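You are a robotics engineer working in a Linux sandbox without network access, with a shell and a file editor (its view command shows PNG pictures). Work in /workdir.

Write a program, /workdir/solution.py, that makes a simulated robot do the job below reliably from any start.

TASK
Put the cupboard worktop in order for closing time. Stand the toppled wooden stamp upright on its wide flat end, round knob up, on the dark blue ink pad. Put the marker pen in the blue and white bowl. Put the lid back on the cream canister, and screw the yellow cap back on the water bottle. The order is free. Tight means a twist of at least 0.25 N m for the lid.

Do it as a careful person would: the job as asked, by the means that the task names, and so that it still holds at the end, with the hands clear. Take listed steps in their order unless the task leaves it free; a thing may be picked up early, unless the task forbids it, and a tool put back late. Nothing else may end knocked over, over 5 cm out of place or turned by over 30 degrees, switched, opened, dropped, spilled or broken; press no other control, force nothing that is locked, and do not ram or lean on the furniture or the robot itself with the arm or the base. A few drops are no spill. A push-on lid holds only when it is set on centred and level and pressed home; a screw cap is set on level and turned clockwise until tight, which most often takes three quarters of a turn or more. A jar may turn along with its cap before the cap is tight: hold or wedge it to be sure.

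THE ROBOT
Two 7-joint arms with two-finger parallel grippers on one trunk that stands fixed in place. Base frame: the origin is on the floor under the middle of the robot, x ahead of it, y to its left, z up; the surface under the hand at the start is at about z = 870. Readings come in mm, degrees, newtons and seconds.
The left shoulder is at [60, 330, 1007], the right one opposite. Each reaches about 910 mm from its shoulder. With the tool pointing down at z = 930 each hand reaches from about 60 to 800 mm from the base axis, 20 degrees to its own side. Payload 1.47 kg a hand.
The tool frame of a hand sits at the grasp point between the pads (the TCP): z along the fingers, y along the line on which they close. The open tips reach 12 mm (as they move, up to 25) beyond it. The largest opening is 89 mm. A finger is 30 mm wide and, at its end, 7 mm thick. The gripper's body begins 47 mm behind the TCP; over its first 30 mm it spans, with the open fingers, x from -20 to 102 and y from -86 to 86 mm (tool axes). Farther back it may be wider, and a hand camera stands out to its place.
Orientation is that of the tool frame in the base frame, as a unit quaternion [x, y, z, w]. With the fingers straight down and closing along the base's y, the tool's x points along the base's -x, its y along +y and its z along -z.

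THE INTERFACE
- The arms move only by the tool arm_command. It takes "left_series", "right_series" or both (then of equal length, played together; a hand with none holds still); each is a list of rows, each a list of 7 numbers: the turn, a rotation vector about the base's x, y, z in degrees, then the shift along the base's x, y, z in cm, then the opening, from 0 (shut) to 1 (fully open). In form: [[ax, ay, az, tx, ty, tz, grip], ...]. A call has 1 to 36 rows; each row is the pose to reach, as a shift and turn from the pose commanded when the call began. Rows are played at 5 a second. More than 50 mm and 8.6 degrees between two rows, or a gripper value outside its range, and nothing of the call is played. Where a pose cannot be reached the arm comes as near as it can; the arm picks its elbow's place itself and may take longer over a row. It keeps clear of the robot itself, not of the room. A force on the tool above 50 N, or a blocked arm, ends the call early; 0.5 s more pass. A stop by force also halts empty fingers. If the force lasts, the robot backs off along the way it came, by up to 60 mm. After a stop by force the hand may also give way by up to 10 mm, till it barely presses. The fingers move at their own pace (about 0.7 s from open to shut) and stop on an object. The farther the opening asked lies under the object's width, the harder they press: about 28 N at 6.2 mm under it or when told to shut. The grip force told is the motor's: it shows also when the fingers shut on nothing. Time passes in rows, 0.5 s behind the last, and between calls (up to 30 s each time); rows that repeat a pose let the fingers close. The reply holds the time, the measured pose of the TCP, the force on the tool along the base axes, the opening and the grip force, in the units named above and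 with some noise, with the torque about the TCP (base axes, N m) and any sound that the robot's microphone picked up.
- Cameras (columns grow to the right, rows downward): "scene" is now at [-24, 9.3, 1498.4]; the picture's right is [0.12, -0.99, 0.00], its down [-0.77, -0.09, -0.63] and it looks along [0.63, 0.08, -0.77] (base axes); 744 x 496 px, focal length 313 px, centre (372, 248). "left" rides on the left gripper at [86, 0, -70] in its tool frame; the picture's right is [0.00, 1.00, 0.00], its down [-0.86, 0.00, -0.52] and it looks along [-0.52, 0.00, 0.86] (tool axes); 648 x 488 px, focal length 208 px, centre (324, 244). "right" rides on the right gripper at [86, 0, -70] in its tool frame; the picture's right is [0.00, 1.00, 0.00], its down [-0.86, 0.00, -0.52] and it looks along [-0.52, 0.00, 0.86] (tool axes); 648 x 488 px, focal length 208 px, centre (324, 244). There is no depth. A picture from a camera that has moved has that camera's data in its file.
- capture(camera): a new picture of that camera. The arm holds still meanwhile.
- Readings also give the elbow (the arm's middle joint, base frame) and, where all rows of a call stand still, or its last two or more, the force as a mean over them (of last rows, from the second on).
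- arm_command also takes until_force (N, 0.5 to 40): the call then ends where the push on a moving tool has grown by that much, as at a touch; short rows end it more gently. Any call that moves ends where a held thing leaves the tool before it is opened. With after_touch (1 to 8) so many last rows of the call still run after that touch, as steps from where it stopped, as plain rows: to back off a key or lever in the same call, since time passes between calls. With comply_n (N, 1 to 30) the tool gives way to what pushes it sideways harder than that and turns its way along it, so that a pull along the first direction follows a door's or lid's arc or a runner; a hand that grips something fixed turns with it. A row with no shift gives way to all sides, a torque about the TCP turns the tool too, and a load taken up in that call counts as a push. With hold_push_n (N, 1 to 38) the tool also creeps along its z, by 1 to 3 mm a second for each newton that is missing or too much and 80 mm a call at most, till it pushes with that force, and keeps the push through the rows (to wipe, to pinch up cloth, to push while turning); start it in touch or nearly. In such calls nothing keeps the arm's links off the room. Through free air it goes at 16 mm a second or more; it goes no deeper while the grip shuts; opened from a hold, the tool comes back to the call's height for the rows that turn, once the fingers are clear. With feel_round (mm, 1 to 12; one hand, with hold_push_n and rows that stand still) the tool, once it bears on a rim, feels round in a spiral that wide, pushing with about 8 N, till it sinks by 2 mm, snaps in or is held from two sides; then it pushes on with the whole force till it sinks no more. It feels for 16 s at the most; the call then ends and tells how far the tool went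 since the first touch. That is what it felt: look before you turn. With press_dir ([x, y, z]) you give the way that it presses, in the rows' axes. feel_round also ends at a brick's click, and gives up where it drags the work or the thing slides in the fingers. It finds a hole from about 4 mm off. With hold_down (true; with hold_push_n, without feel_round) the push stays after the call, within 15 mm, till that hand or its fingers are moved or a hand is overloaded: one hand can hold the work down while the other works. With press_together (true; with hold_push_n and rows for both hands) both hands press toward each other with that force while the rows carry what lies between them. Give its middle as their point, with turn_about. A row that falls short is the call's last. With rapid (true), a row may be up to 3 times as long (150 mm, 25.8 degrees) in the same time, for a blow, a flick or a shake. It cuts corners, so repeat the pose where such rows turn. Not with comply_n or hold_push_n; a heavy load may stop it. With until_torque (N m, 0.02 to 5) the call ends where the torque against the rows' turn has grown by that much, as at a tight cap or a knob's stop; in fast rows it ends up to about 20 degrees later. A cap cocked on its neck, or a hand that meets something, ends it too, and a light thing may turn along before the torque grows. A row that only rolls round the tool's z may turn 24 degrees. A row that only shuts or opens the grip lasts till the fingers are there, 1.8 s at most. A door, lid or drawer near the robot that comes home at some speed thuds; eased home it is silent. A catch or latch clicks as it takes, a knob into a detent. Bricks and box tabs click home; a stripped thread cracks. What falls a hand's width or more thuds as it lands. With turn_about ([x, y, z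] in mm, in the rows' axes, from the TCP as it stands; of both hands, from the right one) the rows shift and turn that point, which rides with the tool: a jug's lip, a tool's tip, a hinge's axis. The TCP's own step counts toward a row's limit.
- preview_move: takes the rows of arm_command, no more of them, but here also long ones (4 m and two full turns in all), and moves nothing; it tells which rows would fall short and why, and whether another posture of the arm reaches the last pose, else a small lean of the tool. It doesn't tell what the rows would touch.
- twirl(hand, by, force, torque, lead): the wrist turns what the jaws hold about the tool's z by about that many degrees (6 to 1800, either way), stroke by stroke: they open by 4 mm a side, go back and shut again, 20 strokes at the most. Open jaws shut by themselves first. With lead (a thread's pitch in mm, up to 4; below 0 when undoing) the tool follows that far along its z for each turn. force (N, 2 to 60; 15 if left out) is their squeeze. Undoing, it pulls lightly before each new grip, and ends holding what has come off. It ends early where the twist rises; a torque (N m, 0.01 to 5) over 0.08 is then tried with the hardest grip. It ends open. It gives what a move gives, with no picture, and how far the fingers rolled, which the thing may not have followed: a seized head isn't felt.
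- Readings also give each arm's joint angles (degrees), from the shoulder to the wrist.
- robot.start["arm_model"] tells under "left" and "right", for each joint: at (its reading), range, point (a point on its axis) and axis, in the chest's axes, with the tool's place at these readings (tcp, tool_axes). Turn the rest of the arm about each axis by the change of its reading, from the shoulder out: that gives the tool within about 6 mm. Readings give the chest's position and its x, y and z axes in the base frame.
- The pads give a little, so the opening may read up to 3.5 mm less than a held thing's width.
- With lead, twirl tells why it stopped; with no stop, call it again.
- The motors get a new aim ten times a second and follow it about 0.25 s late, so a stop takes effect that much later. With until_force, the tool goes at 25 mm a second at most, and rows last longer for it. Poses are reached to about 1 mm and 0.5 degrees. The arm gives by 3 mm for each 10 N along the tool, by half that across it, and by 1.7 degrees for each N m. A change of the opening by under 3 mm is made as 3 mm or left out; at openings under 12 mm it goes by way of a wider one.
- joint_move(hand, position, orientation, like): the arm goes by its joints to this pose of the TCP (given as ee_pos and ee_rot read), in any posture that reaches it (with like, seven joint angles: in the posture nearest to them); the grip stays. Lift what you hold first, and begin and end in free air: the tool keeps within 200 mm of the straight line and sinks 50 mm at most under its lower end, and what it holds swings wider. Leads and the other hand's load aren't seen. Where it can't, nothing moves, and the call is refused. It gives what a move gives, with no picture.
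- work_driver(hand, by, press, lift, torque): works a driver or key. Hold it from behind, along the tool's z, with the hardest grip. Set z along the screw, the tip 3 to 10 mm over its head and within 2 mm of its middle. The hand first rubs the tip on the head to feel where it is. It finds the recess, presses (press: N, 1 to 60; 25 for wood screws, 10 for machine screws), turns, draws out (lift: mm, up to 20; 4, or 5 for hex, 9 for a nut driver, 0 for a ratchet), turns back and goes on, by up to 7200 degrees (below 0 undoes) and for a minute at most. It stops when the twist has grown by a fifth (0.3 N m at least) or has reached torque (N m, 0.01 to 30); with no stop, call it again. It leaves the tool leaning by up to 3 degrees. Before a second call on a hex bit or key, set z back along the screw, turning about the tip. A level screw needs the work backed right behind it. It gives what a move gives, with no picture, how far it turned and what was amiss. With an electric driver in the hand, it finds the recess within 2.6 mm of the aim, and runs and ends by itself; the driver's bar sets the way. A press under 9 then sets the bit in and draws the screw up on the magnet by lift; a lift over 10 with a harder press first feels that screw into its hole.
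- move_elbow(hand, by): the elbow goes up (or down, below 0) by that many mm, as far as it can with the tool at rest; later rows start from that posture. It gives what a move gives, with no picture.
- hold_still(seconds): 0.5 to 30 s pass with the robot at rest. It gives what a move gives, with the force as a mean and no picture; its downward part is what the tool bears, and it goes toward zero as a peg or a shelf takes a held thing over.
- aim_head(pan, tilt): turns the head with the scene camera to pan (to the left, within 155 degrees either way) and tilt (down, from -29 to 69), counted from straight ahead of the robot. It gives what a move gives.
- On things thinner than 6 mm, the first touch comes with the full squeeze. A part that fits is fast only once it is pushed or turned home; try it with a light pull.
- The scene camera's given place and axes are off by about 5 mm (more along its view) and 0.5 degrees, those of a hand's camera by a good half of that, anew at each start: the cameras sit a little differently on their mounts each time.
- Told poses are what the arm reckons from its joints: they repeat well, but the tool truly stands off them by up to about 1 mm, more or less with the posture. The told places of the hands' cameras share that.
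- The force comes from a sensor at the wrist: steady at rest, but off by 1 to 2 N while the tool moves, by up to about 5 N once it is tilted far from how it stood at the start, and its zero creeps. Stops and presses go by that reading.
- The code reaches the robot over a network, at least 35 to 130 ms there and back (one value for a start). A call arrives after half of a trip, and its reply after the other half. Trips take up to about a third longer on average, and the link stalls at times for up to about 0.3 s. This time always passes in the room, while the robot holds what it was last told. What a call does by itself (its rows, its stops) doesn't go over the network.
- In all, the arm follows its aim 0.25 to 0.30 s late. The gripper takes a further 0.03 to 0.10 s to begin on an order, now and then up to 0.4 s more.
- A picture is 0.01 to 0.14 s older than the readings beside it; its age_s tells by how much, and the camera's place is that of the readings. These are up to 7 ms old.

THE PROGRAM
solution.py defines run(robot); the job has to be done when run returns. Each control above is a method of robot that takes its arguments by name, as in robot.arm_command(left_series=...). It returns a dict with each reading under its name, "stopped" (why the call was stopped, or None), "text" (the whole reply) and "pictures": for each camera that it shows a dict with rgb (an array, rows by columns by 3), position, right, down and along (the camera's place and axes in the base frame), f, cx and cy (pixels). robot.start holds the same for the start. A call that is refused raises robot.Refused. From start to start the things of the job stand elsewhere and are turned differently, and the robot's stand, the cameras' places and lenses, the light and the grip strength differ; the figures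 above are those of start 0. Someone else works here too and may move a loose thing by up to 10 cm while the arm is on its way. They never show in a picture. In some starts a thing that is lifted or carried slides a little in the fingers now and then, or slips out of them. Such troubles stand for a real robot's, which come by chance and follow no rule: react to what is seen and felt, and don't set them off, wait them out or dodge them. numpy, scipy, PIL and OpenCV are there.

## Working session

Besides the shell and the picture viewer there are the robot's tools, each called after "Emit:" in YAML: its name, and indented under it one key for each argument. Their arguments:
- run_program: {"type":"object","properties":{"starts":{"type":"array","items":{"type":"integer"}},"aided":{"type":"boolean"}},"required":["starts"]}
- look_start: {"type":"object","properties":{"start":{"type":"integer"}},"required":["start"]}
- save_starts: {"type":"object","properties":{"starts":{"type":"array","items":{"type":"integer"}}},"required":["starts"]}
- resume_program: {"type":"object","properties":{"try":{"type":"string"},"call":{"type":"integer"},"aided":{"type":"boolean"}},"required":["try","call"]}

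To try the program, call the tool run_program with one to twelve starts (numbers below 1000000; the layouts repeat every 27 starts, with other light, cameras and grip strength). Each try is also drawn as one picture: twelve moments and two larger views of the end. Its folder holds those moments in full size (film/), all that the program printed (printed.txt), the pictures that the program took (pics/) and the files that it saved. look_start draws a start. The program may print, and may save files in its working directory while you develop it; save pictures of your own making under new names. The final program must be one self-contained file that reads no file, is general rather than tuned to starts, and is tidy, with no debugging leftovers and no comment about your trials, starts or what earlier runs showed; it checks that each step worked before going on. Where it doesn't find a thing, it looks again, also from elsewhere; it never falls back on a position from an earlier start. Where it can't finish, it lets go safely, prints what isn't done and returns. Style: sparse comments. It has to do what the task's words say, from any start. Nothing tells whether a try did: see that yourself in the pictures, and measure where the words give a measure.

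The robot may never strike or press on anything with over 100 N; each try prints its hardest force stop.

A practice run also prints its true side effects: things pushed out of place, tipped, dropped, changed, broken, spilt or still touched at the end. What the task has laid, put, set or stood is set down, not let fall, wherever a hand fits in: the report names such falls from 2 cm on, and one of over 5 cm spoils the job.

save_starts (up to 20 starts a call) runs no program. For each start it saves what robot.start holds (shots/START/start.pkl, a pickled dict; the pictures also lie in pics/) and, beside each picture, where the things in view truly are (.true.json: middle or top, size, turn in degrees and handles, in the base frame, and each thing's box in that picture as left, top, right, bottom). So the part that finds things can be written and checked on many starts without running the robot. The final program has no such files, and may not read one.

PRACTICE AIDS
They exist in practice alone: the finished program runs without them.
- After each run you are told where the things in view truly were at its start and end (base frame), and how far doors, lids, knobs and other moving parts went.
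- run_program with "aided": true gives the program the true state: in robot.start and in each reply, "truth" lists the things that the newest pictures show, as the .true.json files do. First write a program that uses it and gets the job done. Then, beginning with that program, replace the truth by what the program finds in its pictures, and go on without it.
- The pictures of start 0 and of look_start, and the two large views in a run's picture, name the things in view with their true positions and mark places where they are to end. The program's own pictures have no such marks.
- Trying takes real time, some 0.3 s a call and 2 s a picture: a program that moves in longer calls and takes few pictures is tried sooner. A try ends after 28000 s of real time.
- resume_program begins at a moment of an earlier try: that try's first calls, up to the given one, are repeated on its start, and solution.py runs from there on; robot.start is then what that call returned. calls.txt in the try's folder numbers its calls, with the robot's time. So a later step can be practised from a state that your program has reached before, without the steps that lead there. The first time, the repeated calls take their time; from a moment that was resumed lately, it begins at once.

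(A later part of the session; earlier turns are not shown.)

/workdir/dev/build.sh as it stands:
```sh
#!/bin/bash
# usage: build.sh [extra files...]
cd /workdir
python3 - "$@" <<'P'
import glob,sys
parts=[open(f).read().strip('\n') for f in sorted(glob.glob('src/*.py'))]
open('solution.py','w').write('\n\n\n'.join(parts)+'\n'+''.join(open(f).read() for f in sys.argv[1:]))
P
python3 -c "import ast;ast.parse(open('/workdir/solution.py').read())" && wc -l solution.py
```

Emit:
run_program:
  starts: [100,101,102,103,104,105,106,107,108,109,110,111]

```text
start 100: the program ran to its end; ended at 318 s after 156 calls; force stops 0; side effects: none; picture: runs/027_start100/film.png
truly, at the start (base frame, mm): rubber stamp middle [319.0, 265.0, 886.0], turned 100.0 degrees; ink pad middle [560.0, 180.0, 876.0], turned -60.0 degrees; water bottle middle [401.0, 120.0, 976.0], turned -96.0 degrees; canister middle [282.0, -247.0, 937.0], turned 117.0 degrees; marker pen middle [469.0, -231.0, 879.0], turned -168.0 degrees; cereal bowl middle [564.0, -39.0, 904.0], turned -65.0 degrees; lid middle [394.0, -50.0, 876.0], turned 90.0 degrees; roll of bin bags middle [444.0, 280.0, 896.0], turned 90.0 degrees; sev crumb middle [293.0, 320.0, 872.0], turned 149.0 degrees; sev crumb middle [269.0, 318.0, 872.0], turned 180.0 degrees; spray bottle trigger middle [714.0, 157.0, 1095.0], turned to -0.0 degrees (shut 0.0, open 20.0)
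truly, at the end (base frame, mm): rubber stamp middle [560.0, 180.0, 922.0], turned 159.0 degrees; ink pad middle [560.0, 180.0, 876.0], turned -60.0 degrees; water bottle middle [401.0, 120.0, 976.0], turned -96.0 degrees; canister middle [282.0, -248.0, 937.0], turned 117.0 degrees; marker pen middle [583.0, -27.0, 919.0], turned -149.0 degrees; cereal bowl middle [564.0, -39.0, 904.0], turned -65.0 degrees; lid middle [282.0, -248.0, 1013.0], turned 102.0 degrees; lid middle [401.0, 120.0, 1080.0], turned -163.0 degrees; roll of bin bags middle [444.0, 280.0, 896.0], turned 90.0 degrees; microfibre cloth middle [399.0, 571.0, 873.0], its own corners [[573.0, 411.0, 873.0], [558.0, 734.0, 873.0], [235.0, 725.0, 874.0], [250.0, 402.0, 873.0]], 100% lying open; sev crumb middle [293.0, 320.0, 872.0], turned 149.0 degrees; spray bottle trigger middle [714.0, 157.0, 1095.0], turned to -0.0 degrees (shut 0.0, open 20.0)
truly, parts that move: spray bottle trigger turns from 0 (shut) to 20 (open) degrees: -0 at the start, -0 to -0 on the way, -0 at the end; right store cupboard door turns from 0 (shut) to 108 (open) degrees: 0 at the start, 0 to 0 on the way, 0 at the end

start 101: the program ran to its end; ended at 515 s after 255 calls; force stops 0; side effects: none; picture: runs/027_start101/film.png
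truly, at the start (base frame, mm): rubber stamp middle [419.0, 315.0, 886.0], turned 100.0 degrees; ink pad middle [352.0, 197.0, 876.0], turned -45.0 degrees; water bottle middle [461.0, 36.0, 976.0], turned 128.0 degrees; canister middle [413.0, -200.0, 937.0], turned -90.0 degrees; marker pen middle [323.0, -192.0, 879.0], turned 78.0 degrees; cereal bowl middle [804.0, -52.0, 904.0], turned 131.0 degrees; lid middle [353.0, 0.0, 876.0], turned 90.0 degrees; lid middle [573.0, -200.0, 892.0], turned 90.0 degrees; spray bottle trigger middle [673.0, 207.0, 1095.0], turned to -0.0 degrees (shut 0.0, open 20.0)
truly, at the end (base frame, mm): rubber stamp middle [352.0, 197.0, 922.0], turned -15.0 degrees; ink pad middle [352.0, 197.0, 876.0], turned -45.0 degrees; water bottle middle [461.0, 36.0, 976.0], turned 125.0 degrees; canister middle [415.0, -199.0, 937.0], turned -90.0 degrees; marker pen middle [819.0, -36.0, 919.0], turned 46.0 degrees; cereal bowl middle [804.0, -52.0, 904.0], turned 131.0 degrees; lid middle [415.0, -199.0, 1013.0], turned 151.0 degrees; spray bottle trigger middle [673.0, 207.0, 1095.0], turned to -0.0 degrees (shut 0.0, open 20.0); roll of bin bags middle [544.0, 330.0, 896.0], turned 90.0 degrees; lid middle [461.0, 36.0, 1080.0], turned -56.0 degrees
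truly, parts that move: spray bottle trigger turns from 0 (shut) to 20 (open) degrees: -0 at the start, -0 to -0 on the way, -0 at the end; right store cupboard door turns from 0 (shut) to 108 (open) degrees: 0 at the start, 0 to 0 on the way, 0 at the end
Trouble: the lid does not sit in the fingers as it should.
Trouble: the bowl is not where it was.

start 102: the program ran to its end; ended at 313 s after 157 calls; force stops 0; side effects: none; picture: runs/027_start102/film.png
truly, at the start (base frame, mm): rubber stamp middle [369.0, 315.0, 886.0], turned 100.0 degrees; ink pad middle [286.0, 231.0, 876.0], turned 106.0 degrees; water bottle middle [408.0, 165.0, 976.0], turned 63.0 degrees; canister middle [320.0, -251.0, 937.0], turned -176.0 degrees; marker pen middle [373.0, -75.0, 879.0], turned -97.0 degrees; cereal bowl middle [708.0, -59.0, 904.0], turned 139.0 degrees; spray bottle trigger middle [632.0, 207.0, 1095.0], turned to -0.0 degrees (shut 0.0, open 20.0); lid middle [312.0, 0.0, 876.0], turned 90.0 degrees; lid middle [532.0, -200.0, 892.0], turned 90.0 degrees; spray bottle middle [632.0, 171.0, 1005.0], turned -90.0 degrees; roll of bin bags middle [494.0, 330.0, 896.0], turned 90.0 degrees; sev crumb middle [343.0, 370.0, 872.0], turned 149.0 degrees; sev crumb middle [319.0, 368.0, 872.0], turned 180.0 degrees; sev crumb middle [320.0, 393.0, 872.0], turned -114.0 degrees
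truly, at the end (base frame, mm): rubber stamp middle [286.0, 229.0, 922.0], turned 175.0 degrees; ink pad middle [286.0, 231.0, 876.0], turned 106.0 degrees; water bottle middle [408.0, 165.0, 976.0], turned 63.0 degrees; canister middle [321.0, -251.0, 937.0], turned -176.0 degrees; marker pen middle [721.0, -40.0, 919.0], turned 60.0 degrees; cereal bowl middle [708.0, -59.0, 904.0], turned 139.0 degrees; lid middle [408.0, 165.0, 1080.0], turned 129.0 degrees; lid middle [321.0, -251.0, 1014.0], turned 90.0 degrees; spray bottle trigger middle [632.0, 207.0, 1095.0], turned to -0.0 degrees (shut 0.0, open 20.0); roll of bin bags middle [494.0, 330.0, 896.0], turned 90.0 degrees; microfibre cloth middle [449.0, 621.0, 873.0], its own corners [[623.0, 461.0, 873.0], [608.0, 784.0, 873.0], [285.0, 775.0, 874.0], [300.0, 452.0, 873.0]], 100% lying open; spray bottle middle [632.0, 171.0, 1005.0], turned -90.0 degrees
truly, parts that move: spray bottle trigger turns from 0 (shut) to 20 (open) degrees: -0 at the start, -0 to -0 on the way, -0 at the end; right store cupboard door turns from 0 (shut) to 108 (open) degrees: 0 at the start, 0 to 0 on the way, 0 at the end

start 103: the program ran to its end; ended at 312 s after 156 calls; force stops 0; side effects: none; picture: runs/027_start103/film.png
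truly, at the start (base frame, mm): rubber stamp middle [421.0, 328.0, 886.0], turned 81.0 degrees; ink pad middle [322.0, 280.0, 876.0], turned 176.0 degrees; water bottle middle [495.0, 67.0, 976.0], turned -85.0 degrees; canister middle [435.0, -260.0, 937.0], turned 80.0 degrees; marker pen middle [356.0, -121.0, 879.0], turned -21.0 degrees; cereal bowl middle [716.0, -56.0, 904.0], turned -43.0 degrees; lid middle [350.0, -41.0, 876.0], turned 90.0 degrees; spray bottle trigger middle [670.0, 166.0, 1095.0], turned to -0.0 degrees (shut 0.0, open 20.0)
truly, at the end (base frame, mm): rubber stamp middle [321.0, 283.0, 922.0], turned -2.0 degrees; ink pad middle [322.0, 280.0, 876.0], turned 176.0 degrees; water bottle middle [494.0, 67.0, 976.0], turned -85.0 degrees; canister middle [435.0, -260.0, 937.0], turned 80.0 degrees; marker pen middle [729.0, -37.0, 919.0], turned 59.0 degrees; cereal bowl middle [716.0, -56.0, 904.0], turned -43.0 degrees; lid middle [436.0, -260.0, 1014.0], turned 90.0 degrees; roll of bin bags middle [494.0, 330.0, 896.0], turned 90.0 degrees; spray bottle trigger middle [670.0, 166.0, 1095.0], turned to -0.0 degrees (shut 0.0, open 20.0); lid middle [494.0, 67.0, 1080.0], turned 167.0 degrees; sev crumb middle [343.0, 370.0, 872.0], turned 149.0 degrees; microfibre cloth middle [449.0, 621.0, 873.0], its own corners [[623.0, 461.0, 873.0], [608.0, 784.0, 873.0], [285.0, 775.0, 874.0], [300.0, 452.0, 873.0]], 100% lying open
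truly, parts that move: spray bottle trigger turns from 0 (shut) to 20 (open) degrees: -0 at the start, -0 to -0 on the way, -0 at the end; right store cupboard door turns from 0 (shut) to 108 (open) degrees: 0 at the start, 0 to 0 on the way, 0 at the end

start 104: the program ran to its end; ended at 315 s after 162 calls; force stops 0; side effects: none; picture: runs/027_start104/film.png
truly, at the start (base frame, mm): rubber stamp middle [367.0, 316.0, 886.0], turned 96.0 degrees; ink pad middle [372.0, 247.0, 876.0], turned 163.0 degrees; water bottle middle [555.0, 4.0, 976.0], turned -162.0 degrees; canister middle [441.0, -121.0, 937.0], turned -18.0 degrees; marker pen middle [345.0, -189.0, 879.0], turned 95.0 degrees; cereal bowl middle [722.0, -5.0, 904.0], turned 157.0 degrees; lid middle [394.0, 0.0, 876.0], turned 90.0 degrees; spray bottle trigger middle [714.0, 207.0, 1095.0], turned to -0.0 degrees (shut 0.0, open 20.0); lid middle [614.0, -200.0, 892.0], turned 90.0 degrees; roll of bin bags middle [494.0, 330.0, 896.0], turned 90.0 degrees; sev crumb middle [314.0, 344.0, 872.0], turned 168.0 degrees; sev crumb middle [344.0, 370.0, 872.0], turned 149.0 degrees; sev crumb middle [320.0, 367.0, 872.0], turned 180.0 degrees
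truly, at the end (base frame, mm): rubber stamp middle [372.0, 247.0, 922.0], turned -167.0 degrees; ink pad middle [372.0, 247.0, 876.0], turned 163.0 degrees; water bottle middle [555.0, 4.0, 976.0], turned -162.0 degrees; canister middle [442.0, -121.0, 937.0], turned -18.0 degrees; marker pen middle [735.0, 13.0, 919.0], turned 57.0 degrees; cereal bowl middle [722.0, -5.0, 904.0], turned 157.0 degrees; roll of bin bags middle [494.0, 330.0, 896.0], turned 90.0 degrees; lid middle [442.0, -121.0, 1014.0], turned 105.0 degrees; spray bottle trigger middle [714.0, 207.0, 1095.0], turned to -0.0 degrees (shut 0.0, open 20.0); sev crumb middle [344.0, 370.0, 872.0], turned 149.0 degrees; sev crumb middle [320.0, 393.0, 872.0], turned -114.0 degrees; microfibre cloth middle [449.0, 621.0, 873.0], its own corners [[623.0, 460.0, 873.0], [608.0, 784.0, 873.0], [285.0, 775.0, 874.0], [300.0, 452.0, 873.0]], 100% lying open
truly, parts that move: spray bottle trigger turns from 0 (shut) to 20 (open) degrees: -0 at the start, -0 to -0 on the way, -0 at the end; right store cupboard door turns from 0 (shut) to 108 (open) degrees: 0 at the start, 0 to 0 on the way, 0 at the end

start 105: the program ran to its end; ended at 350 s after 170 calls; force stops 0; side effects: none; picture: runs/027_start105/film.png
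truly, at the start (base frame, mm): rubber stamp middle [419.0, 265.0, 886.0], turned 100.0 degrees; ink pad middle [408.0, 80.0, 876.0], turned -145.0 degrees; water bottle middle [615.0, 44.0, 976.0], turned 62.0 degrees; canister middle [423.0, -313.0, 937.0], turned -108.0 degrees; marker pen middle [403.0, -174.0, 879.0], turned -167.0 degrees; cereal bowl middle [798.0, -32.0, 904.0], turned 84.0 degrees
truly, at the end (base frame, mm): rubber stamp middle [409.0, 80.0, 922.0], turned 35.0 degrees; ink pad middle [408.0, 80.0, 876.0], turned -145.0 degrees; water bottle middle [615.0, 45.0, 976.0], turned 63.0 degrees; canister middle [423.0, -313.0, 937.0], turned -108.0 degrees; marker pen middle [816.0, -18.0, 919.0], turned 44.0 degrees; cereal bowl middle [798.0, -32.0, 904.0], turned 84.0 degrees; lid middle [423.0, -313.0, 1013.0], turned 90.0 degrees; roll of bin bags middle [544.0, 280.0, 896.0], turned 90.0 degrees; microfibre cloth middle [499.0, 571.0, 873.0], its own corners [[673.0, 410.0, 873.0], [658.0, 734.0, 873.0], [335.0, 725.0, 874.0], [350.0, 402.0, 873.0]], 100% lying open
truly, parts that move: spray bottle trigger turns from 0 (shut) to 20 (open) degrees: -0 at the start, -0 to -0 on the way, -0 at the end; right store cupboard door turns from 0 (shut) to 108 (open) degrees: 0 at the start, 0 to 0 on the way, 0 at the end

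start 106: the program ran to its end; ended at 326 s after 164 calls; force stops 0; side effects: none; picture: runs/027_start106/film.png
truly, at the start (base frame, mm): rubber stamp middle [419.0, 215.0, 886.0], turned 100.0 degrees; ink pad middle [372.0, 102.0, 876.0], turned 65.0 degrees; water bottle middle [591.0, 75.0, 976.0], turned 33.0 degrees; canister middle [455.0, -398.0, 937.0], turned -112.0 degrees; marker pen middle [406.0, -95.0, 879.0], turned 179.0 degrees; cereal bowl middle [763.0, -53.0, 904.0], turned -89.0 degrees; lid middle [400.0, -17.0, 876.0], turned 90.0 degrees
truly, at the end (base frame, mm): rubber stamp middle [372.0, 103.0, 922.0], turned 45.0 degrees; ink pad middle [372.0, 102.0, 876.0], turned 65.0 degrees; water bottle middle [591.0, 74.0, 976.0], turned 30.0 degrees; canister middle [455.0, -398.0, 937.0], turned -112.0 degrees; marker pen middle [774.0, -33.0, 919.0], turned -120.0 degrees; cereal bowl middle [763.0, -53.0, 904.0], turned -89.0 degrees; lid middle [455.0, -398.0, 1013.0], turned 75.0 degrees; spray bottle trigger middle [720.0, 189.0, 1095.0], turned to -0.0 degrees (shut 0.0, open 20.0); microfibre cloth middle [499.0, 521.0, 873.0], its own corners [[673.0, 361.0, 873.0], [658.0, 684.0, 873.0], [335.0, 675.0, 874.0], [350.0, 352.0, 873.0]], 100% lying open; lid middle [591.0, 74.0, 1080.0], turned 151.0 degrees; roll of bin bags middle [544.0, 230.0, 896.0], turned 90.0 degrees
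truly, parts that move: spray bottle trigger turns from 0 (shut) to 20 (open) degrees: -0 at the start, -0 to -0 on the way, -0 at the end; right store cupboard door turns from 0 (shut) to 108 (open) degrees: 0 at the start, 0 to 0 on the way, 0 at the end

start 107: the program ran to its end; ended at 664 s after 277 calls; force stops 0; side effects: none; picture: runs/027_start107/film.png
truly, at the start (base frame, mm): rubber stamp middle [420.0, 216.0, 897.0], turned 97.0 degrees; ink pad middle [413.0, 198.0, 876.0], turned -83.0 degrees; water bottle middle [388.0, 33.0, 976.0], turned -159.0 degrees; canister middle [426.0, -243.0, 937.0], turned -84.0 degrees; marker pen middle [450.0, -144.0, 879.0], turned -180.0 degrees; cereal bowl middle [657.0, -95.0, 904.0], turned 77.0 degrees; lid middle [350.0, -54.0, 876.0], turned 90.0 degrees; spray bottle trigger middle [670.0, 153.0, 1095.0], turned to -0.0 degrees (shut 0.0, open 20.0); lid middle [570.0, -254.0, 892.0], turned 90.0 degrees; sev crumb middle [320.0, 267.0, 872.0], turned 180.0 degrees; sev crumb middle [344.0, 270.0, 872.0], turned 149.0 degrees; roll of bin bags middle [494.0, 230.0, 896.0], turned 90.0 degrees
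truly, at the end (base frame, mm): rubber stamp middle [422.0, 212.0, 897.0], turned 101.0 degrees; ink pad middle [413.0, 198.0, 876.0], turned -83.0 degrees; water bottle middle [388.0, 33.0, 976.0], turned -157.0 degrees; canister middle [427.0, -245.0, 937.0], turned -84.0 degrees; marker pen middle [668.0, -116.0, 918.0], turned 119.0 degrees; cereal bowl middle [657.0, -95.0, 904.0], turned 76.0 degrees; lid middle [427.0, -245.0, 1012.0], turned 90.0 degrees; spray bottle trigger middle [670.0, 153.0, 1095.0], turned to -0.0 degrees (shut 0.0, open 20.0); microfibre cloth middle [449.0, 521.0, 873.0], its own corners [[623.0, 360.0, 873.0], [608.0, 684.0, 873.0], [285.0, 675.0, 874.0], [300.0, 352.0, 873.0]], 100% lying open; roll of bin bags middle [494.0, 230.0, 896.0], turned 90.0 degrees; lid middle [388.0, 33.0, 1080.0], turned -158.0 degrees
truly, parts that move: spray bottle trigger turns from 0 (shut) to 20 (open) degrees: -0 at the start, -0 to -0 on the way, -0 at the end; right store cupboard door turns from 0 (shut) to 108 (open) degrees: 0 at the start, 0 to 0 on the way, 0 at the end
Trouble: the bowl is not where it was.
The stamp is laid out in a clear place first.
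Trouble: the stamp is not where it was.
The stamp is laid out in a clear place first.
Trouble: the stamp is not where it was.
The stamp is laid out in a clear place first.
Trouble: the stamp is not where it was.
Trouble: the fingers did not get round the stamp.
The stamp is laid out in a clear place first.
Trouble: the stamp is not where it was.
Not done: the stamp is not standing on the pad.

start 108: the program ran to its end; ended at 389 s after 191 calls; force stops 0; side effects: none; picture: runs/027_start108/film.png
truly, at the start (base frame, mm): rubber stamp middle [319.0, 265.0, 886.0], turned 100.0 degrees; ink pad middle [305.0, 153.0, 876.0], turned -38.0 degrees; water bottle middle [404.0, 1.0, 976.0], turned 59.0 degrees; canister middle [277.0, -162.0, 937.0], turned -107.0 degrees; marker pen middle [448.0, -368.0, 879.0], turned 174.0 degrees; cereal bowl middle [704.0, -239.0, 904.0], turned -23.0 degrees; spray bottle trigger middle [588.0, 157.0, 1095.0], turned to -0.0 degrees (shut 0.0, open 20.0); lid middle [268.0, -50.0, 876.0], turned 90.0 degrees; spray bottle middle [588.0, 121.0, 1005.0], turned -90.0 degrees; roll of bin bags middle [444.0, 280.0, 896.0], turned 90.0 degrees
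truly, at the end (base frame, mm): rubber stamp middle [305.0, 153.0, 922.0], turned -177.0 degrees; ink pad middle [305.0, 153.0, 876.0], turned -38.0 degrees; water bottle middle [404.0, 1.0, 976.0], turned 59.0 degrees; canister middle [278.0, -161.0, 937.0], turned -107.0 degrees; marker pen middle [716.0, -258.0, 918.0], turned 119.0 degrees; cereal bowl middle [704.0, -239.0, 904.0], turned -23.0 degrees; spray bottle trigger middle [588.0, 157.0, 1095.0], turned to -0.0 degrees (shut 0.0, open 20.0); lid middle [278.0, -161.0, 1013.0], turned 180.0 degrees; roll of bin bags middle [444.0, 280.0, 896.0], turned 90.0 degrees; microfibre cloth middle [399.0, 571.0, 873.0], its own corners [[573.0, 410.0, 873.0], [558.0, 734.0, 873.0], [235.0, 725.0, 874.0], [250.0, 402.0, 873.0]], 100% lying open
truly, parts that move: spray bottle trigger turns from 0 (shut) to 20 (open) degrees: -0 at the start, -0 to -0 on the way, -0 at the end; right store cupboard door turns from 0 (shut) to 108 (open) degrees: 0 at the start, 0 to 0 on the way, 0 at the end
Trouble: the pen does not sit in the fingers as it should.

start 109: the program ran to its end; ended at 303 s after 153 calls; force stops 0; side effects: none; picture: runs/027_start109/film.png
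truly, at the start (base frame, mm): rubber stamp middle [427.0, 270.0, 886.0], turned 96.0 degrees; ink pad middle [398.0, 192.0, 876.0], turned -51.0 degrees; water bottle middle [599.0, 122.0, 976.0], turned -177.0 degrees; canister middle [497.0, -316.0, 937.0], turned 73.0 degrees; marker pen middle [558.0, -110.0, 879.0], turned -89.0 degrees; cereal bowl middle [761.0, -56.0, 904.0], turned 26.0 degrees; lid middle [466.0, -50.0, 876.0], turned 90.0 degrees; sev crumb middle [394.0, 320.0, 872.0], turned 149.0 degrees; roll of bin bags middle [544.0, 280.0, 896.0], turned 90.0 degrees; spray bottle trigger middle [786.0, 157.0, 1095.0], turned to -0.0 degrees (shut 0.0, open 20.0)
truly, at the end (base frame, mm): rubber stamp middle [400.0, 191.0, 922.0], turned -42.0 degrees; ink pad middle [399.0, 192.0, 876.0], turned -51.0 degrees; water bottle middle [598.0, 123.0, 976.0], turned -178.0 degrees; canister middle [498.0, -316.0, 937.0], turned 73.0 degrees; marker pen middle [774.0, -38.0, 919.0], turned 60.0 degrees; cereal bowl middle [761.0, -56.0, 904.0], turned 26.0 degrees; lid middle [498.0, -316.0, 1013.0], turned 90.0 degrees; lid middle [598.0, 123.0, 1080.0], turned 166.0 degrees; roll of bin bags middle [544.0, 280.0, 896.0], turned 90.0 degrees; microfibre cloth middle [499.0, 571.0, 873.0], its own corners [[673.0, 410.0, 873.0], [658.0, 734.0, 873.0], [335.0, 725.0, 874.0], [350.0, 402.0, 873.0]], 100% lying open
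truly, parts that move: spray bottle trigger turns from 0 (shut) to 20 (open) degrees: -0 at the start, -0 to -0 on the way, -0 at the end; right store cupboard door turns from 0 (shut) to 108 (open) degrees: 0 at the start, 0 to 0 on the way, 0 at the end

start 110: the program ran to its end; ended at 877 s after 427 calls; force stops 0; side effects: none; picture: runs/027_start110/film.png
truly, at the start (base frame, mm): rubber stamp middle [321.0, 235.0, 886.0], turned 80.0 degrees; ink pad middle [282.0, 162.0, 876.0], turned -122.0 degrees; water bottle middle [375.0, -265.0, 976.0], turned -163.0 degrees; canister middle [268.0, -393.0, 937.0], turned -39.0 degrees; marker pen middle [321.0, -43.0, 879.0], turned -92.0 degrees; cereal bowl middle [690.0, -212.0, 904.0], turned -20.0 degrees; spray bottle trigger middle [587.0, 107.0, 1095.0], turned to -0.0 degrees (shut 0.0, open 20.0); lid middle [267.0, -100.0, 876.0], turned 90.0 degrees; spray bottle middle [587.0, 71.0, 1005.0], turned -90.0 degrees; roll of bin bags middle [444.0, 230.0, 896.0], turned 90.0 degrees; lid middle [487.0, -300.0, 892.0], turned 90.0 degrees; sev crumb middle [268.0, 269.0, 872.0], turned -178.0 degrees; sev crumb middle [295.0, 274.0, 872.0], turned 146.0 degrees
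truly, at the end (base frame, mm): rubber stamp middle [284.0, 162.0, 922.0], turned 38.0 degrees; ink pad middle [282.0, 162.0, 876.0], turned -122.0 degrees; water bottle middle [374.0, -267.0, 976.0], turned -162.0 degrees; canister middle [269.0, -392.0, 937.0], turned -39.0 degrees; marker pen middle [695.0, -189.0, 919.0], turned -104.0 degrees; cereal bowl middle [690.0, -212.0, 904.0], turned -20.0 degrees; lid middle [374.0, -267.0, 1080.0], turned 139.0 degrees; lid middle [269.0, -392.0, 1013.0], turned -106.0 degrees; spray bottle trigger middle [587.0, 107.0, 1095.0], turned to -0.0 degrees (shut 0.0, open 20.0); microfibre cloth middle [399.0, 521.0, 873.0], its own corners [[573.0, 361.0, 873.0], [558.0, 684.0, 873.0], [235.0, 675.0, 874.0], [250.0, 352.0, 873.0]], 100% lying open; roll of bin bags middle [444.0, 230.0, 896.0], turned 90.0 degrees
truly, parts that move: spray bottle trigger turns from 0 (shut) to 20 (open) degrees: -0 at the start, -0 to -0 on the way, -0 at the end; right store cupboard door turns from 0 (shut) to 108 (open) degrees: 0 at the start, 0 to 0 on the way, 0 at the end
Trouble: the cap did not screw down tight.
Trouble: the cap slipped out of the fingers.
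Trouble: the cap does not go over the neck.
Trouble: the cap does not go over the neck.
Trouble: the cap does not go over the neck.
Trouble: the cap slipped out of the fingers.

start 111: the program ran to its end; ended at 326 s after 158 calls; force stops 0; side effects: none; picture: runs/027_start111/film.png
truly, at the start (base frame, mm): rubber stamp middle [419.0, 215.0, 886.0], turned 100.0 degrees; ink pad middle [359.0, 12.0, 876.0], turned -50.0 degrees; water bottle middle [653.0, -247.0, 976.0], turned -4.0 degrees; canister middle [418.0, -375.0, 937.0], turned 94.0 degrees; marker pen middle [610.0, -132.0, 879.0], turned 38.0 degrees; cereal bowl middle [799.0, -210.0, 904.0], turned 89.0 degrees; lid middle [400.0, -202.0, 876.0], turned 90.0 degrees; spray bottle trigger middle [720.0, 4.0, 1095.0], turned to -0.0 degrees (shut 0.0, open 20.0); roll of bin bags middle [544.0, 230.0, 896.0], turned 90.0 degrees
truly, at the end (base frame, mm): rubber stamp middle [358.0, 13.0, 922.0], turned 80.0 degrees; ink pad middle [359.0, 12.0, 876.0], turned -50.0 degrees; water bottle middle [653.0, -247.0, 976.0], turned -3.0 degrees; canister middle [419.0, -375.0, 937.0], turned 95.0 degrees; marker pen middle [810.0, -201.0, 923.0], turned 47.0 degrees; cereal bowl middle [799.0, -210.0, 904.0], turned 88.0 degrees; lid middle [419.0, -375.0, 1013.0], turned 89.0 degrees; lid middle [653.0, -247.0, 1080.0], turned -179.0 degrees; microfibre cloth middle [499.0, 521.0, 873.0], its own corners [[673.0, 361.0, 873.0], [658.0, 684.0, 873.0], [335.0, 675.0, 874.0], [350.0, 352.0, 873.0]], 100% lying open; roll of bin bags middle [544.0, 230.0, 896.0], turned 90.0 degrees
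truly, parts that move: spray bottle trigger turns from 0 (shut) to 20 (open) degrees: -0 at the start, -0 to -0 on the way, -0 at the end; right store cupboard door turns from 0 (shut) to 108 (open) degrees: 0 at the start, 0 to 0 on the way, 0 at the end
```

View /workdir/runs/027_start107/film.png

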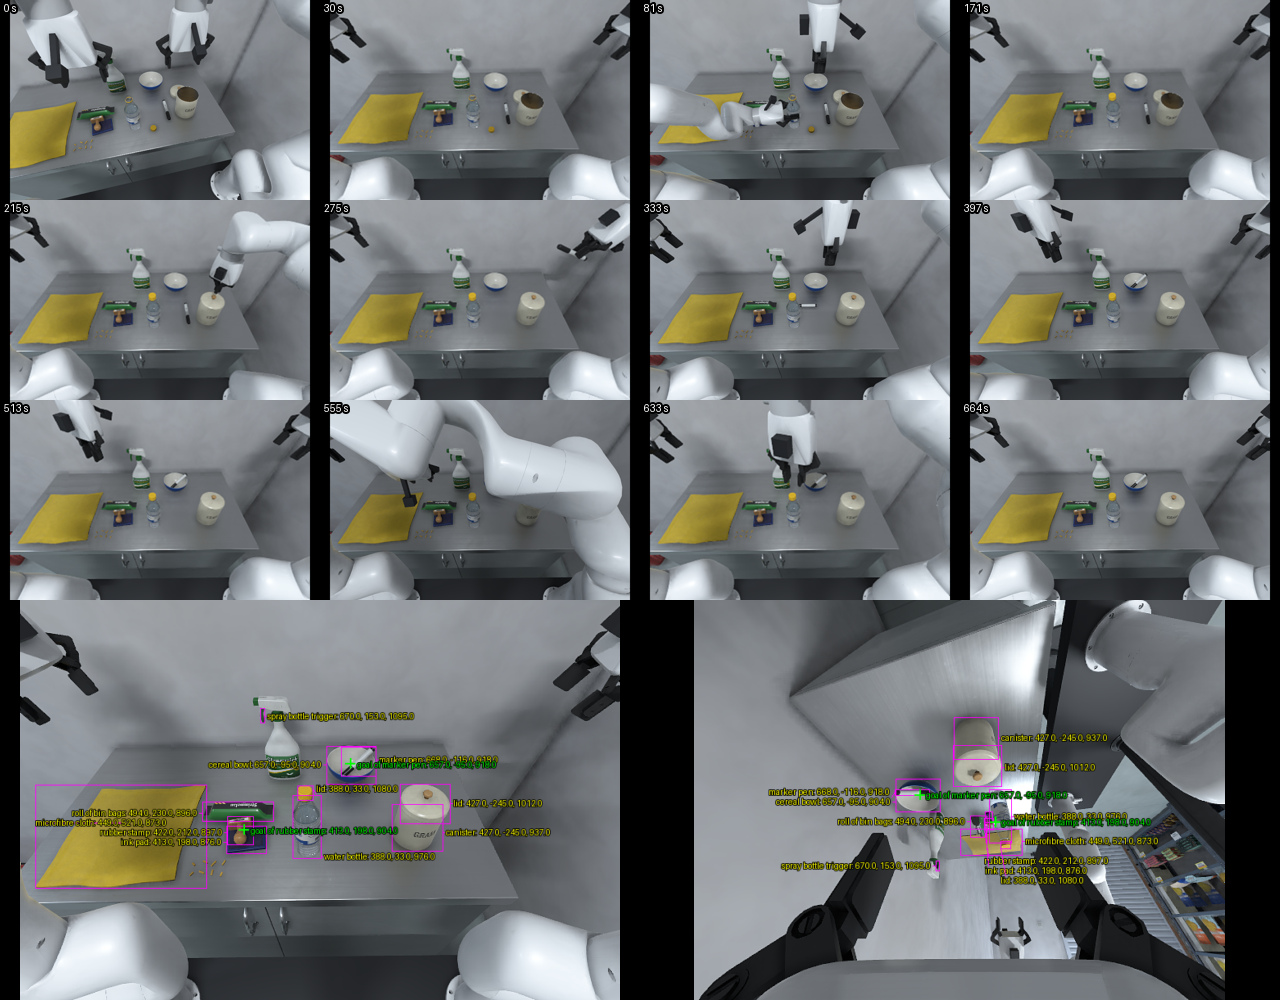

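View /workdir/runs/027_start105/film.png

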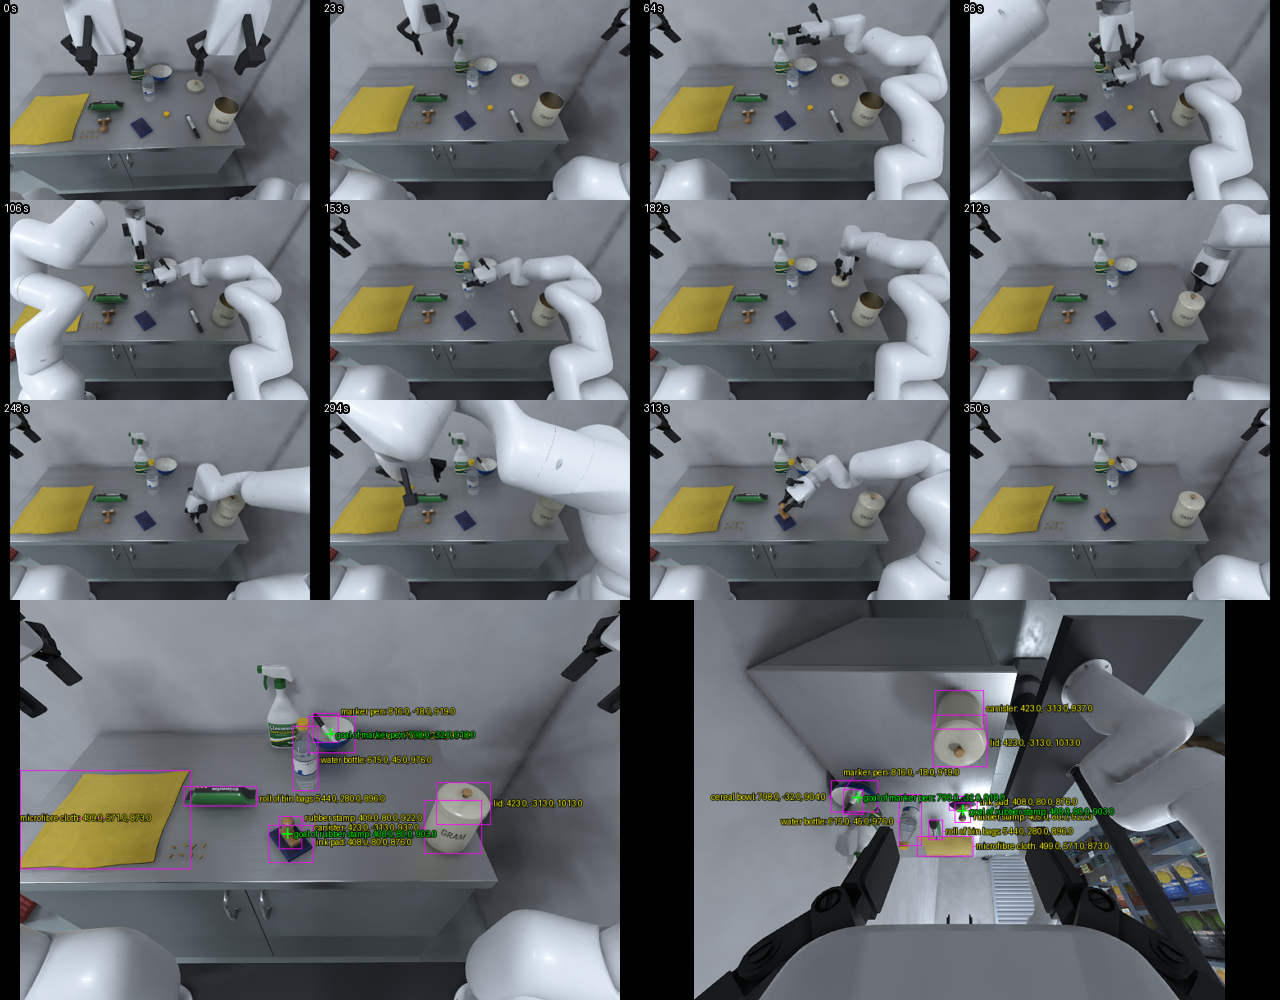

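```bash
cd /workdir; cp solution.py /tmp/solution_027.py; cp -r src /tmp/src_027; ls runs/027_start107 runs/027_start107/pics | head -40; ls runs/027_start107/pics | wc -l; head -30 runs/027_start107/calls.txt | cut -c1-200
```

```text
runs/027_start107:
calls.txt
film
film.png
pics
printed.txt
solution.py

runs/027_start107/pics:
000_left.json
000_left.png
000_right.json
000_right.png
000_scene.json
000_scene.png
009_scene.json
009_scene.png
010_left.json
010_left.png
011_right.json
011_right.png
015_left.json
015_left.png
021_right.json
021_right.png
028_left.json
028_left.png
029_scene.json
029_scene.png
031_left.json
031_left.png
035_left.json
035_left.png
040_right.json
040_right.png
041_scene.json
041_scene.png
043_right.json
043_right.png
049_right.json
208
1 5.2 s aim_head
2 10.2 s joint_move
3 11.1 s arm_command
4 16.2 s joint_move
5 17.1 s arm_command
6 17.2 s capture
7 17.4 s capture
8 17.5 s capture
9 24.2 s arm_command
10 25.6 s arm_command
11 25.7 s capture
12 27.1 s arm_command
13 29.6 s arm_command
14 32.3 s arm_command
15 33.6 s arm_command
16 33.8 s capture
17 35.2 s arm_command
18 37.7 s arm_command
19 62.7 s joint_move
20 63.6 s arm_command
21 63.8 s capture
22 63.9 s capture
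23 65.9 s arm_command
24 66.0 s capture
25 67.2 s arm_command
26 71.1 s arm_command
27 71.2 s capture
28 75.0 s arm_command
29 77.1 s arm_command
30 80.6 s arm_command
```

```bash
cd /workdir && dev/build.sh dev/log.py; ls runs | grep -E "start26$|start19$|start20$|start2$|start0$"; cat dev/lv.py; cat dev/rs.py
```

```text
1789 solution.py
003_start0
004_start0
005_start0
006_start0
007_start0
008_start0
009_start0
010_start0
011_start0
012_start0
013_start0
014_start0
015_start0
015_start2
016_start0
017_start0
018_start0
019_start0
019_start2
020_start26
026_start19
026_start20
"""lv.py RUN [t|e|p idx...]  timeline / errors / pictures"""
from vt import *
def load(run):
    if not run.startswith('runs'): run=glob.glob(f'/workdir/runs/{int(run):03d}_*')[0]
    return pickle.load(open(run+'/log.pkl','rb'))
def P(x): return Pose(x[1],x[2])
def captures(L):
    out=[]; n=0
    for i,e in enumerate(L):
        if e['kind']=='call':
            n+=1
            if e['pics']:
                nxt=next((x for x in L[i+1:] if x['kind']=='call' and not x['pics']),None) or [x for x in L if 'at' in x][-1]
                out.append((n,e,nxt))
    return out
def worker(L):
    class Rb: start=L[0]['state']
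    return Tidier(Rb)
def getview(L,e,mounts=None,w=None):
    w=w or worker(L); w.state.update(e['state']); cam,pic=next(iter(e['pics'].items())); pic={**pic,'rgb':cv2.imdecode(pic['rgb'],1)}
    if mounts is not None: w.mounts=mounts
    v=w.view(cam,pic); v.rgb=pic['rgb']; return v,w
def truth(tr):
    out={}
    for t in tr or []:
        n=t['name']
        if n=='lid': n='cap' if t['size'][0]<50 else 'lid'
        else: n={v:k for k,v in NM.items()}.get(n,n)
        out[n]=t
    return out
MID={'cap':6.6,'bottle':106.5,'canister':67.5,'lid':22,'pad':6.5,'bowl':34,'pen':0,'stamp':39,'spray':135,'roll':26}
def timeline(L,lo=0,hi=9999):
    n=0; T={}; cpu=0
    for e in L:
        if e['kind']=='call':
            n+=1; r=e['reply']; a=e['args']; T.update(truth(r.get('truth'))); dc=e['cpu']-cpu; cpu=e['cpu']; s=e['state']
            if not lo<=n<=hi: continue
            h=a.get('hand') or ('left' if 'left_series' in a else 'right' if 'right_series' in a else None)
            o=f"{n:3d} t{r.get('time',0):6.1f} "+(f'[cpu {dc:.0f}] ' if dc>1.5 else '')+e['control'][:7]+' '+a.get('camera','')
            if h:
                s=e['state']; o+=f"{h[0]} {s[h+'_ee_pos']} F{s[h+'_force']} op{s[h+'_opening']} "+' '.join(f'{k}={v}' for k,v in a.items() if k in('until_force','hold_push_n','feel_round','until_torque','by'))
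            extra={k:v for k,v in r.items() if k not in('truth','text','time','taken') and not k.startswith(('left','right','chest','head','stopped'))}
            print(o,(r.get('stopped') or '')[:90],extra or '')
        elif lo<=n<=hi:
            if e['kind']=='trouble': print('      TROUBLE',e['fn'],e['text'])
            elif e['kind']=='in' and e['fn'] not in('locate','measure_load','refresh','survey'): print('   >',e['fn'],*e['args'])
            elif e['kind']=='out':
                def err(name,pose):
                    c=pose(EZ*MID[name]); return f"{name} {c}"+(f" err {c-np.array(T[name]['centre'])}" if name in T else '')
                if e['fn']=='locate' and e['args'][0] in e['at']: print('      located',err(e['args'][0],P(e['at'][e['args'][0]])))
                if e['fn']=='measure_load' and e['args'][0] in e['loads']:
                    h=e['args'][0]; l=e['loads'][h]; g=P(l[2]); tool=Pose(np.array(s[h+'_ee_pos']),Rotation.from_quat(s[h+'_ee_rot']).as_matrix())
                    print('      load',g.p,Rotation.from_matrix(g.R).as_rotvec(degrees=True),err(l[1],tool@g),'lean %.1f'%(tool@g).lean,T.get(l[1],{}).get('tilt',''))
                if e['fn']=='get_ready':
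                    for k,v in e['at'].items(): print('      ',err(k,P(v)))
                    print('      ',{k:np.round(v,2).tolist() for k,v in e['mounts'].items()})
def pictures(L,ix,scale=0.7,cols=3,plain=False):
    ims=[];tags=[]
    for n,e,nxt in captures(L):
        if n in ix or not ix:
            v,w=getview(L,e,nxt['mounts']); poses={k:P(x) for k,x in nxt['at'].items()}
            for h,l in nxt['loads'].items():
                if l[1]!='bottle': poses[l[1]]=w.tool(h)@P(l[2])
            ims.append(v.rgb if plain else overlay(v,poses)); tags.append(f'{n} {v.camera}')
    mont(ims,min(cols,len(ims)),'/tmp/m.png',scale,tags)
if __name__=='__main__':
    L=load(sys.argv[1]); mode=sys.argv[2]; ix=[int(a) for a in sys.argv[3:]]
    if mode=='t': timeline(L,*ix)
    else: pictures(L,ix,1.0 if 0<len(ix)<=4 else 0.7,2 if 0<len(ix)<=4 else 3,mode=='r')
import sys; sys.path.insert(0,'/workdir/dev')
from lv import *
def restore(L,n=None):
    calls=[e for e in L if e['kind']=='call']; e=calls[-1 if n is None else n-1]
    w=worker(L); w.state.update(e['state']); w.calibrated=set(HANDS); w.mounts=e['mounts']
    w.at={k:P(v) for k,v in e['at'].items()}; w.loads={h:Load(l[1],P(l[2]),l[3],None) for h,l in e['loads'].items()}
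    w.aims={h:w.tool(h) for h in HANDS}; w.wall=max(740,w.at['bowl'].p[0]+75)
    return w,e
if __name__=='__main__':
  for run in ('runs/015_start0','runs/015_start8'):
    L=load(run); w,e=restore(L); h=list(w.loads)[0]
    task=parking(h)._replace(load=carried(*w.loads[h][:2])); way=w.plan(h,task); q=w.joints(h)
    print(q,way.posture,way.cost,way.lead[0].p,way.lead[1].p)
    path=q+np.linspace(0,1,16)[:,None]*(way.posture-q); tcp,R=w.arms[h].chain(path)[:2]
    print(np.linalg.norm(tcp-np.linspace(tcp[0],tcp[-1],16),axis=1).max(),tcp[:,2].min(),np.degrees(np.arccos(-R[:,2,2])))
    n,e,nxt=captures(L)[-1]; w,e=restore(L,n); v,w=getview(L,e,None,w); v=w.past_loads(v)
    p,qq=fit({'bowl':w.at['bowl']},[v],(30,30,0,0,0,0)); print(p['bowl'].p,qq,score('bowl',p['bowl'],[v]),[support([c],p['bowl'].p[None],np.eye(3)[None],[v]) for c in KINDS['bowl'].cues])
  L=load('runs/015_start2'); V=[]
  for n,e,nxt in captures(L)[:5]:
    w,_=restore(L,20); V.append(getview(L,e,None,w)[0])
  w,_=restore(L,20)
  for k,p in w.at.items(): print(k,np.round(score(k,p,V),2),support(KINDS[k].cues,p.p[None],p.R[None],V).T*100)
```

Emit:
run_program:
  starts: [107,110,101,108]
  aided: true

```text
start 107: the program ran to its end; ended at 790 s after 324 calls; force stops 0; side effects: none; picture: runs/028_start107/film.png
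truly, at the start (base frame, mm): rubber stamp middle [420.0, 216.0, 897.0], turned 97.0 degrees; ink pad middle [413.0, 198.0, 876.0], turned -83.0 degrees; water bottle middle [388.0, 33.0, 976.0], turned -159.0 degrees; canister middle [426.0, -243.0, 937.0], turned -84.0 degrees; marker pen middle [450.0, -144.0, 879.0], turned -180.0 degrees; cereal bowl middle [657.0, -95.0, 904.0], turned 77.0 degrees; lid middle [350.0, -54.0, 876.0], turned 90.0 degrees; spray bottle trigger middle [670.0, 153.0, 1095.0], turned to -0.0 degrees (shut 0.0, open 20.0); lid middle [570.0, -254.0, 892.0], turned 90.0 degrees; sev crumb middle [320.0, 267.0, 872.0], turned 180.0 degrees; sev crumb middle [344.0, 270.0, 872.0], turned 149.0 degrees; roll of bin bags middle [494.0, 230.0, 896.0], turned 90.0 degrees
truly, at the end (base frame, mm): rubber stamp middle [420.0, 216.0, 897.0], turned 97.0 degrees; ink pad middle [413.0, 198.0, 876.0], turned -83.0 degrees; water bottle middle [388.0, 33.0, 976.0], turned -156.0 degrees; canister middle [428.0, -243.0, 937.0], turned -85.0 degrees; marker pen middle [665.0, -115.0, 919.0], turned -62.0 degrees; cereal bowl middle [657.0, -95.0, 904.0], turned 77.0 degrees; lid middle [428.0, -243.0, 1014.0], turned 90.0 degrees; spray bottle trigger middle [670.0, 153.0, 1095.0], turned to -0.0 degrees (shut 0.0, open 20.0); microfibre cloth middle [449.0, 521.0, 873.0], its own corners [[623.0, 360.0, 873.0], [608.0, 684.0, 873.0], [285.0, 675.0, 874.0], [300.0, 352.0, 873.0]], 100% lying open; roll of bin bags middle [494.0, 230.0, 896.0], turned 90.0 degrees; lid middle [388.0, 33.0, 1080.0], turned -157.0 degrees
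truly, parts that move: spray bottle trigger turns from 0 (shut) to 20 (open) degrees: -0 at the start, -0 to -0 on the way, -0 at the end; right store cupboard door turns from 0 (shut) to 108 (open) degrees: 0 at the start, 0 to 0 on the way, 0 at the end
Trouble: the fingers did not get round the pen.
Trouble: the bowl is not where it was.
The stamp is laid out in a clear place first.
Trouble: the stamp is not where it was.
The stamp is laid out in a clear place first.
Trouble: no free way to the stamp.
The stamp is laid out in a clear place first.
Trouble: no free way to the stamp.
The stamp is laid out in a clear place first.
Trouble: the stamp is not where it was.
The stamp is laid out in a clear place first.
Trouble: the stamp is not where it was.
Not done: the stamp is not standing on the pad.

start 110: the program ran to its end; ended at 288 s after 158 calls; force stops 0; side effects: none; picture: runs/028_start110/film.png
truly, at the start (base frame, mm): rubber stamp middle [321.0, 235.0, 886.0], turned 80.0 degrees; ink pad middle [282.0, 162.0, 876.0], turned -122.0 degrees; water bottle middle [375.0, -265.0, 976.0], turned -163.0 degrees; canister middle [268.0, -393.0, 937.0], turned -39.0 degrees; marker pen middle [321.0, -43.0, 879.0], turned -92.0 degrees; cereal bowl middle [690.0, -212.0, 904.0], turned -20.0 degrees; spray bottle trigger middle [587.0, 107.0, 1095.0], turned to -0.0 degrees (shut 0.0, open 20.0); lid middle [267.0, -100.0, 876.0], turned 90.0 degrees; spray bottle middle [587.0, 71.0, 1005.0], turned -90.0 degrees; roll of bin bags middle [444.0, 230.0, 896.0], turned 90.0 degrees; lid middle [487.0, -300.0, 892.0], turned 90.0 degrees; sev crumb middle [268.0, 269.0, 872.0], turned -178.0 degrees; sev crumb middle [295.0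, 274.0, 872.0], turned 146.0 degrees
truly, at the end (base frame, mm): rubber stamp middle [283.0, 163.0, 922.0], turned 28.0 degrees; ink pad middle [282.0, 162.0, 876.0], turned -122.0 degrees; water bottle middle [374.0, -265.0, 976.0], turned -164.0 degrees; canister middle [269.0, -393.0, 937.0], turned -39.0 degrees; marker pen middle [702.0, -193.0, 919.0], turned 60.0 degrees; cereal bowl middle [690.0, -212.0, 904.0], turned -20.0 degrees; lid middle [374.0, -265.0, 1080.0], turned -134.0 degrees; lid middle [269.0, -393.0, 1013.0], turned 75.0 degrees; spray bottle trigger middle [587.0, 107.0, 1095.0], turned to -0.0 degrees (shut 0.0, open 20.0); microfibre cloth middle [399.0, 521.0, 873.0], its own corners [[573.0, 361.0, 873.0], [558.0, 684.0, 873.0], [235.0, 675.0, 874.0], [250.0, 352.0, 873.0]], 100% lying open; roll of bin bags middle [444.0, 230.0, 896.0], turned 90.0 degrees
truly, parts that move: spray bottle trigger turns from 0 (shut) to 20 (open) degrees: -0 at the start, -0 to -0 on the way, -0 at the end; right store cupboard door turns from 0 (shut) to 108 (open) degrees: 0 at the start, 0 to 0 on the way, 0 at the end

start 101: the program ran to its end; ended at 417 s after 203 calls; force stops 0; side effects: none; picture: runs/028_start101/film.png
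truly, at the start (base frame, mm): rubber stamp middle [419.0, 315.0, 886.0], turned 100.0 degrees; ink pad middle [352.0, 197.0, 876.0], turned -45.0 degrees; water bottle middle [461.0, 36.0, 976.0], turned 128.0 degrees; canister middle [413.0, -200.0, 937.0], turned -90.0 degrees; marker pen middle [323.0, -192.0, 879.0], turned 78.0 degrees; cereal bowl middle [804.0, -52.0, 904.0], turned 131.0 degrees; lid middle [353.0, 0.0, 876.0], turned 90.0 degrees; lid middle [573.0, -200.0, 892.0], turned 90.0 degrees; spray bottle trigger middle [673.0, 207.0, 1095.0], turned to -0.0 degrees (shut 0.0, open 20.0)
truly, at the end (base frame, mm): rubber stamp middle [349.0, 197.0, 922.0], turned -47.0 degrees; ink pad middle [352.0, 197.0, 876.0], turned -45.0 degrees; water bottle middle [461.0, 36.0, 976.0], turned 125.0 degrees; canister middle [414.0, -200.0, 937.0], turned -90.0 degrees; marker pen middle [809.0, -29.0, 919.0], turned -110.0 degrees; cereal bowl middle [804.0, -52.0, 904.0], turned 131.0 degrees; lid middle [414.0, -200.0, 1013.0], turned 90.0 degrees; spray bottle trigger middle [673.0, 207.0, 1095.0], turned to -0.0 degrees (shut 0.0, open 20.0); sev crumb middle [370.0, 393.0, 872.0], turned -114.0 degrees; roll of bin bags middle [544.0, 330.0, 896.0], turned 90.0 degrees; lid middle [461.0, 36.0, 1080.0], turned -55.0 degrees
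truly, parts that move: spray bottle trigger turns from 0 (shut) to 20 (open) degrees: -0 at the start, -0 to -0 on the way, -0 at the end; right store cupboard door turns from 0 (shut) to 108 (open) degrees: 0 at the start, 0 to 0 on the way, 0 at the end
Trouble: the bowl is not where it was.

start 108: the program ran to its end; ended at 414 s after 202 calls; force stops 0; side effects: none; picture: runs/028_start108/film.png
truly, at the start (base frame, mm): rubber stamp middle [319.0, 265.0, 886.0], turned 100.0 degrees; ink pad middle [305.0, 153.0, 876.0], turned -38.0 degrees; water bottle middle [404.0, 1.0, 976.0], turned 59.0 degrees; canister middle [277.0, -162.0, 937.0], turned -107.0 degrees; marker pen middle [448.0, -368.0, 879.0], turned 174.0 degrees; cereal bowl middle [704.0, -239.0, 904.0], turned -23.0 degrees; spray bottle trigger middle [588.0, 157.0, 1095.0], turned to -0.0 degrees (shut 0.0, open 20.0); lid middle [268.0, -50.0, 876.0], turned 90.0 degrees; spray bottle middle [588.0, 121.0, 1005.0], turned -90.0 degrees; roll of bin bags middle [444.0, 280.0, 896.0], turned 90.0 degrees
truly, at the end (base frame, mm): rubber stamp middle [305.0, 153.0, 922.0], turned 172.0 degrees; ink pad middle [305.0, 153.0, 876.0], turned -38.0 degrees; water bottle middle [404.0, 1.0, 976.0], turned 59.0 degrees; canister middle [278.0, -161.0, 937.0], turned -107.0 degrees; marker pen middle [716.0, -257.0, 919.0], turned 118.0 degrees; cereal bowl middle [704.0, -239.0, 904.0], turned -23.0 degrees; spray bottle trigger middle [588.0, 157.0, 1095.0], turned to -0.0 degrees (shut 0.0, open 20.0); lid middle [278.0, -162.0, 1014.0], turned 177.0 degrees; roll of bin bags middle [444.0, 280.0, 896.0], turned 90.0 degrees; microfibre cloth middle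 [399.0, 571.0, 873.0], its own corners [[573.0, 410.0, 873.0], [558.0, 734.0, 873.0], [235.0, 725.0, 874.0], [250.0, 402.0, 873.0]], 100% lying open
truly, parts that move: spray bottle trigger turns from 0 (shut) to 20 (open) degrees: -0 at the start, -0 to -0 on the way, -0 at the end; right store cupboard door turns from 0 (shut) to 108 (open) degrees: 0 at the start, 0 to 0 on the way, 0 at the end
Trouble: the fingers did not get round the pen.
Trouble: the pen is not where it was.
```

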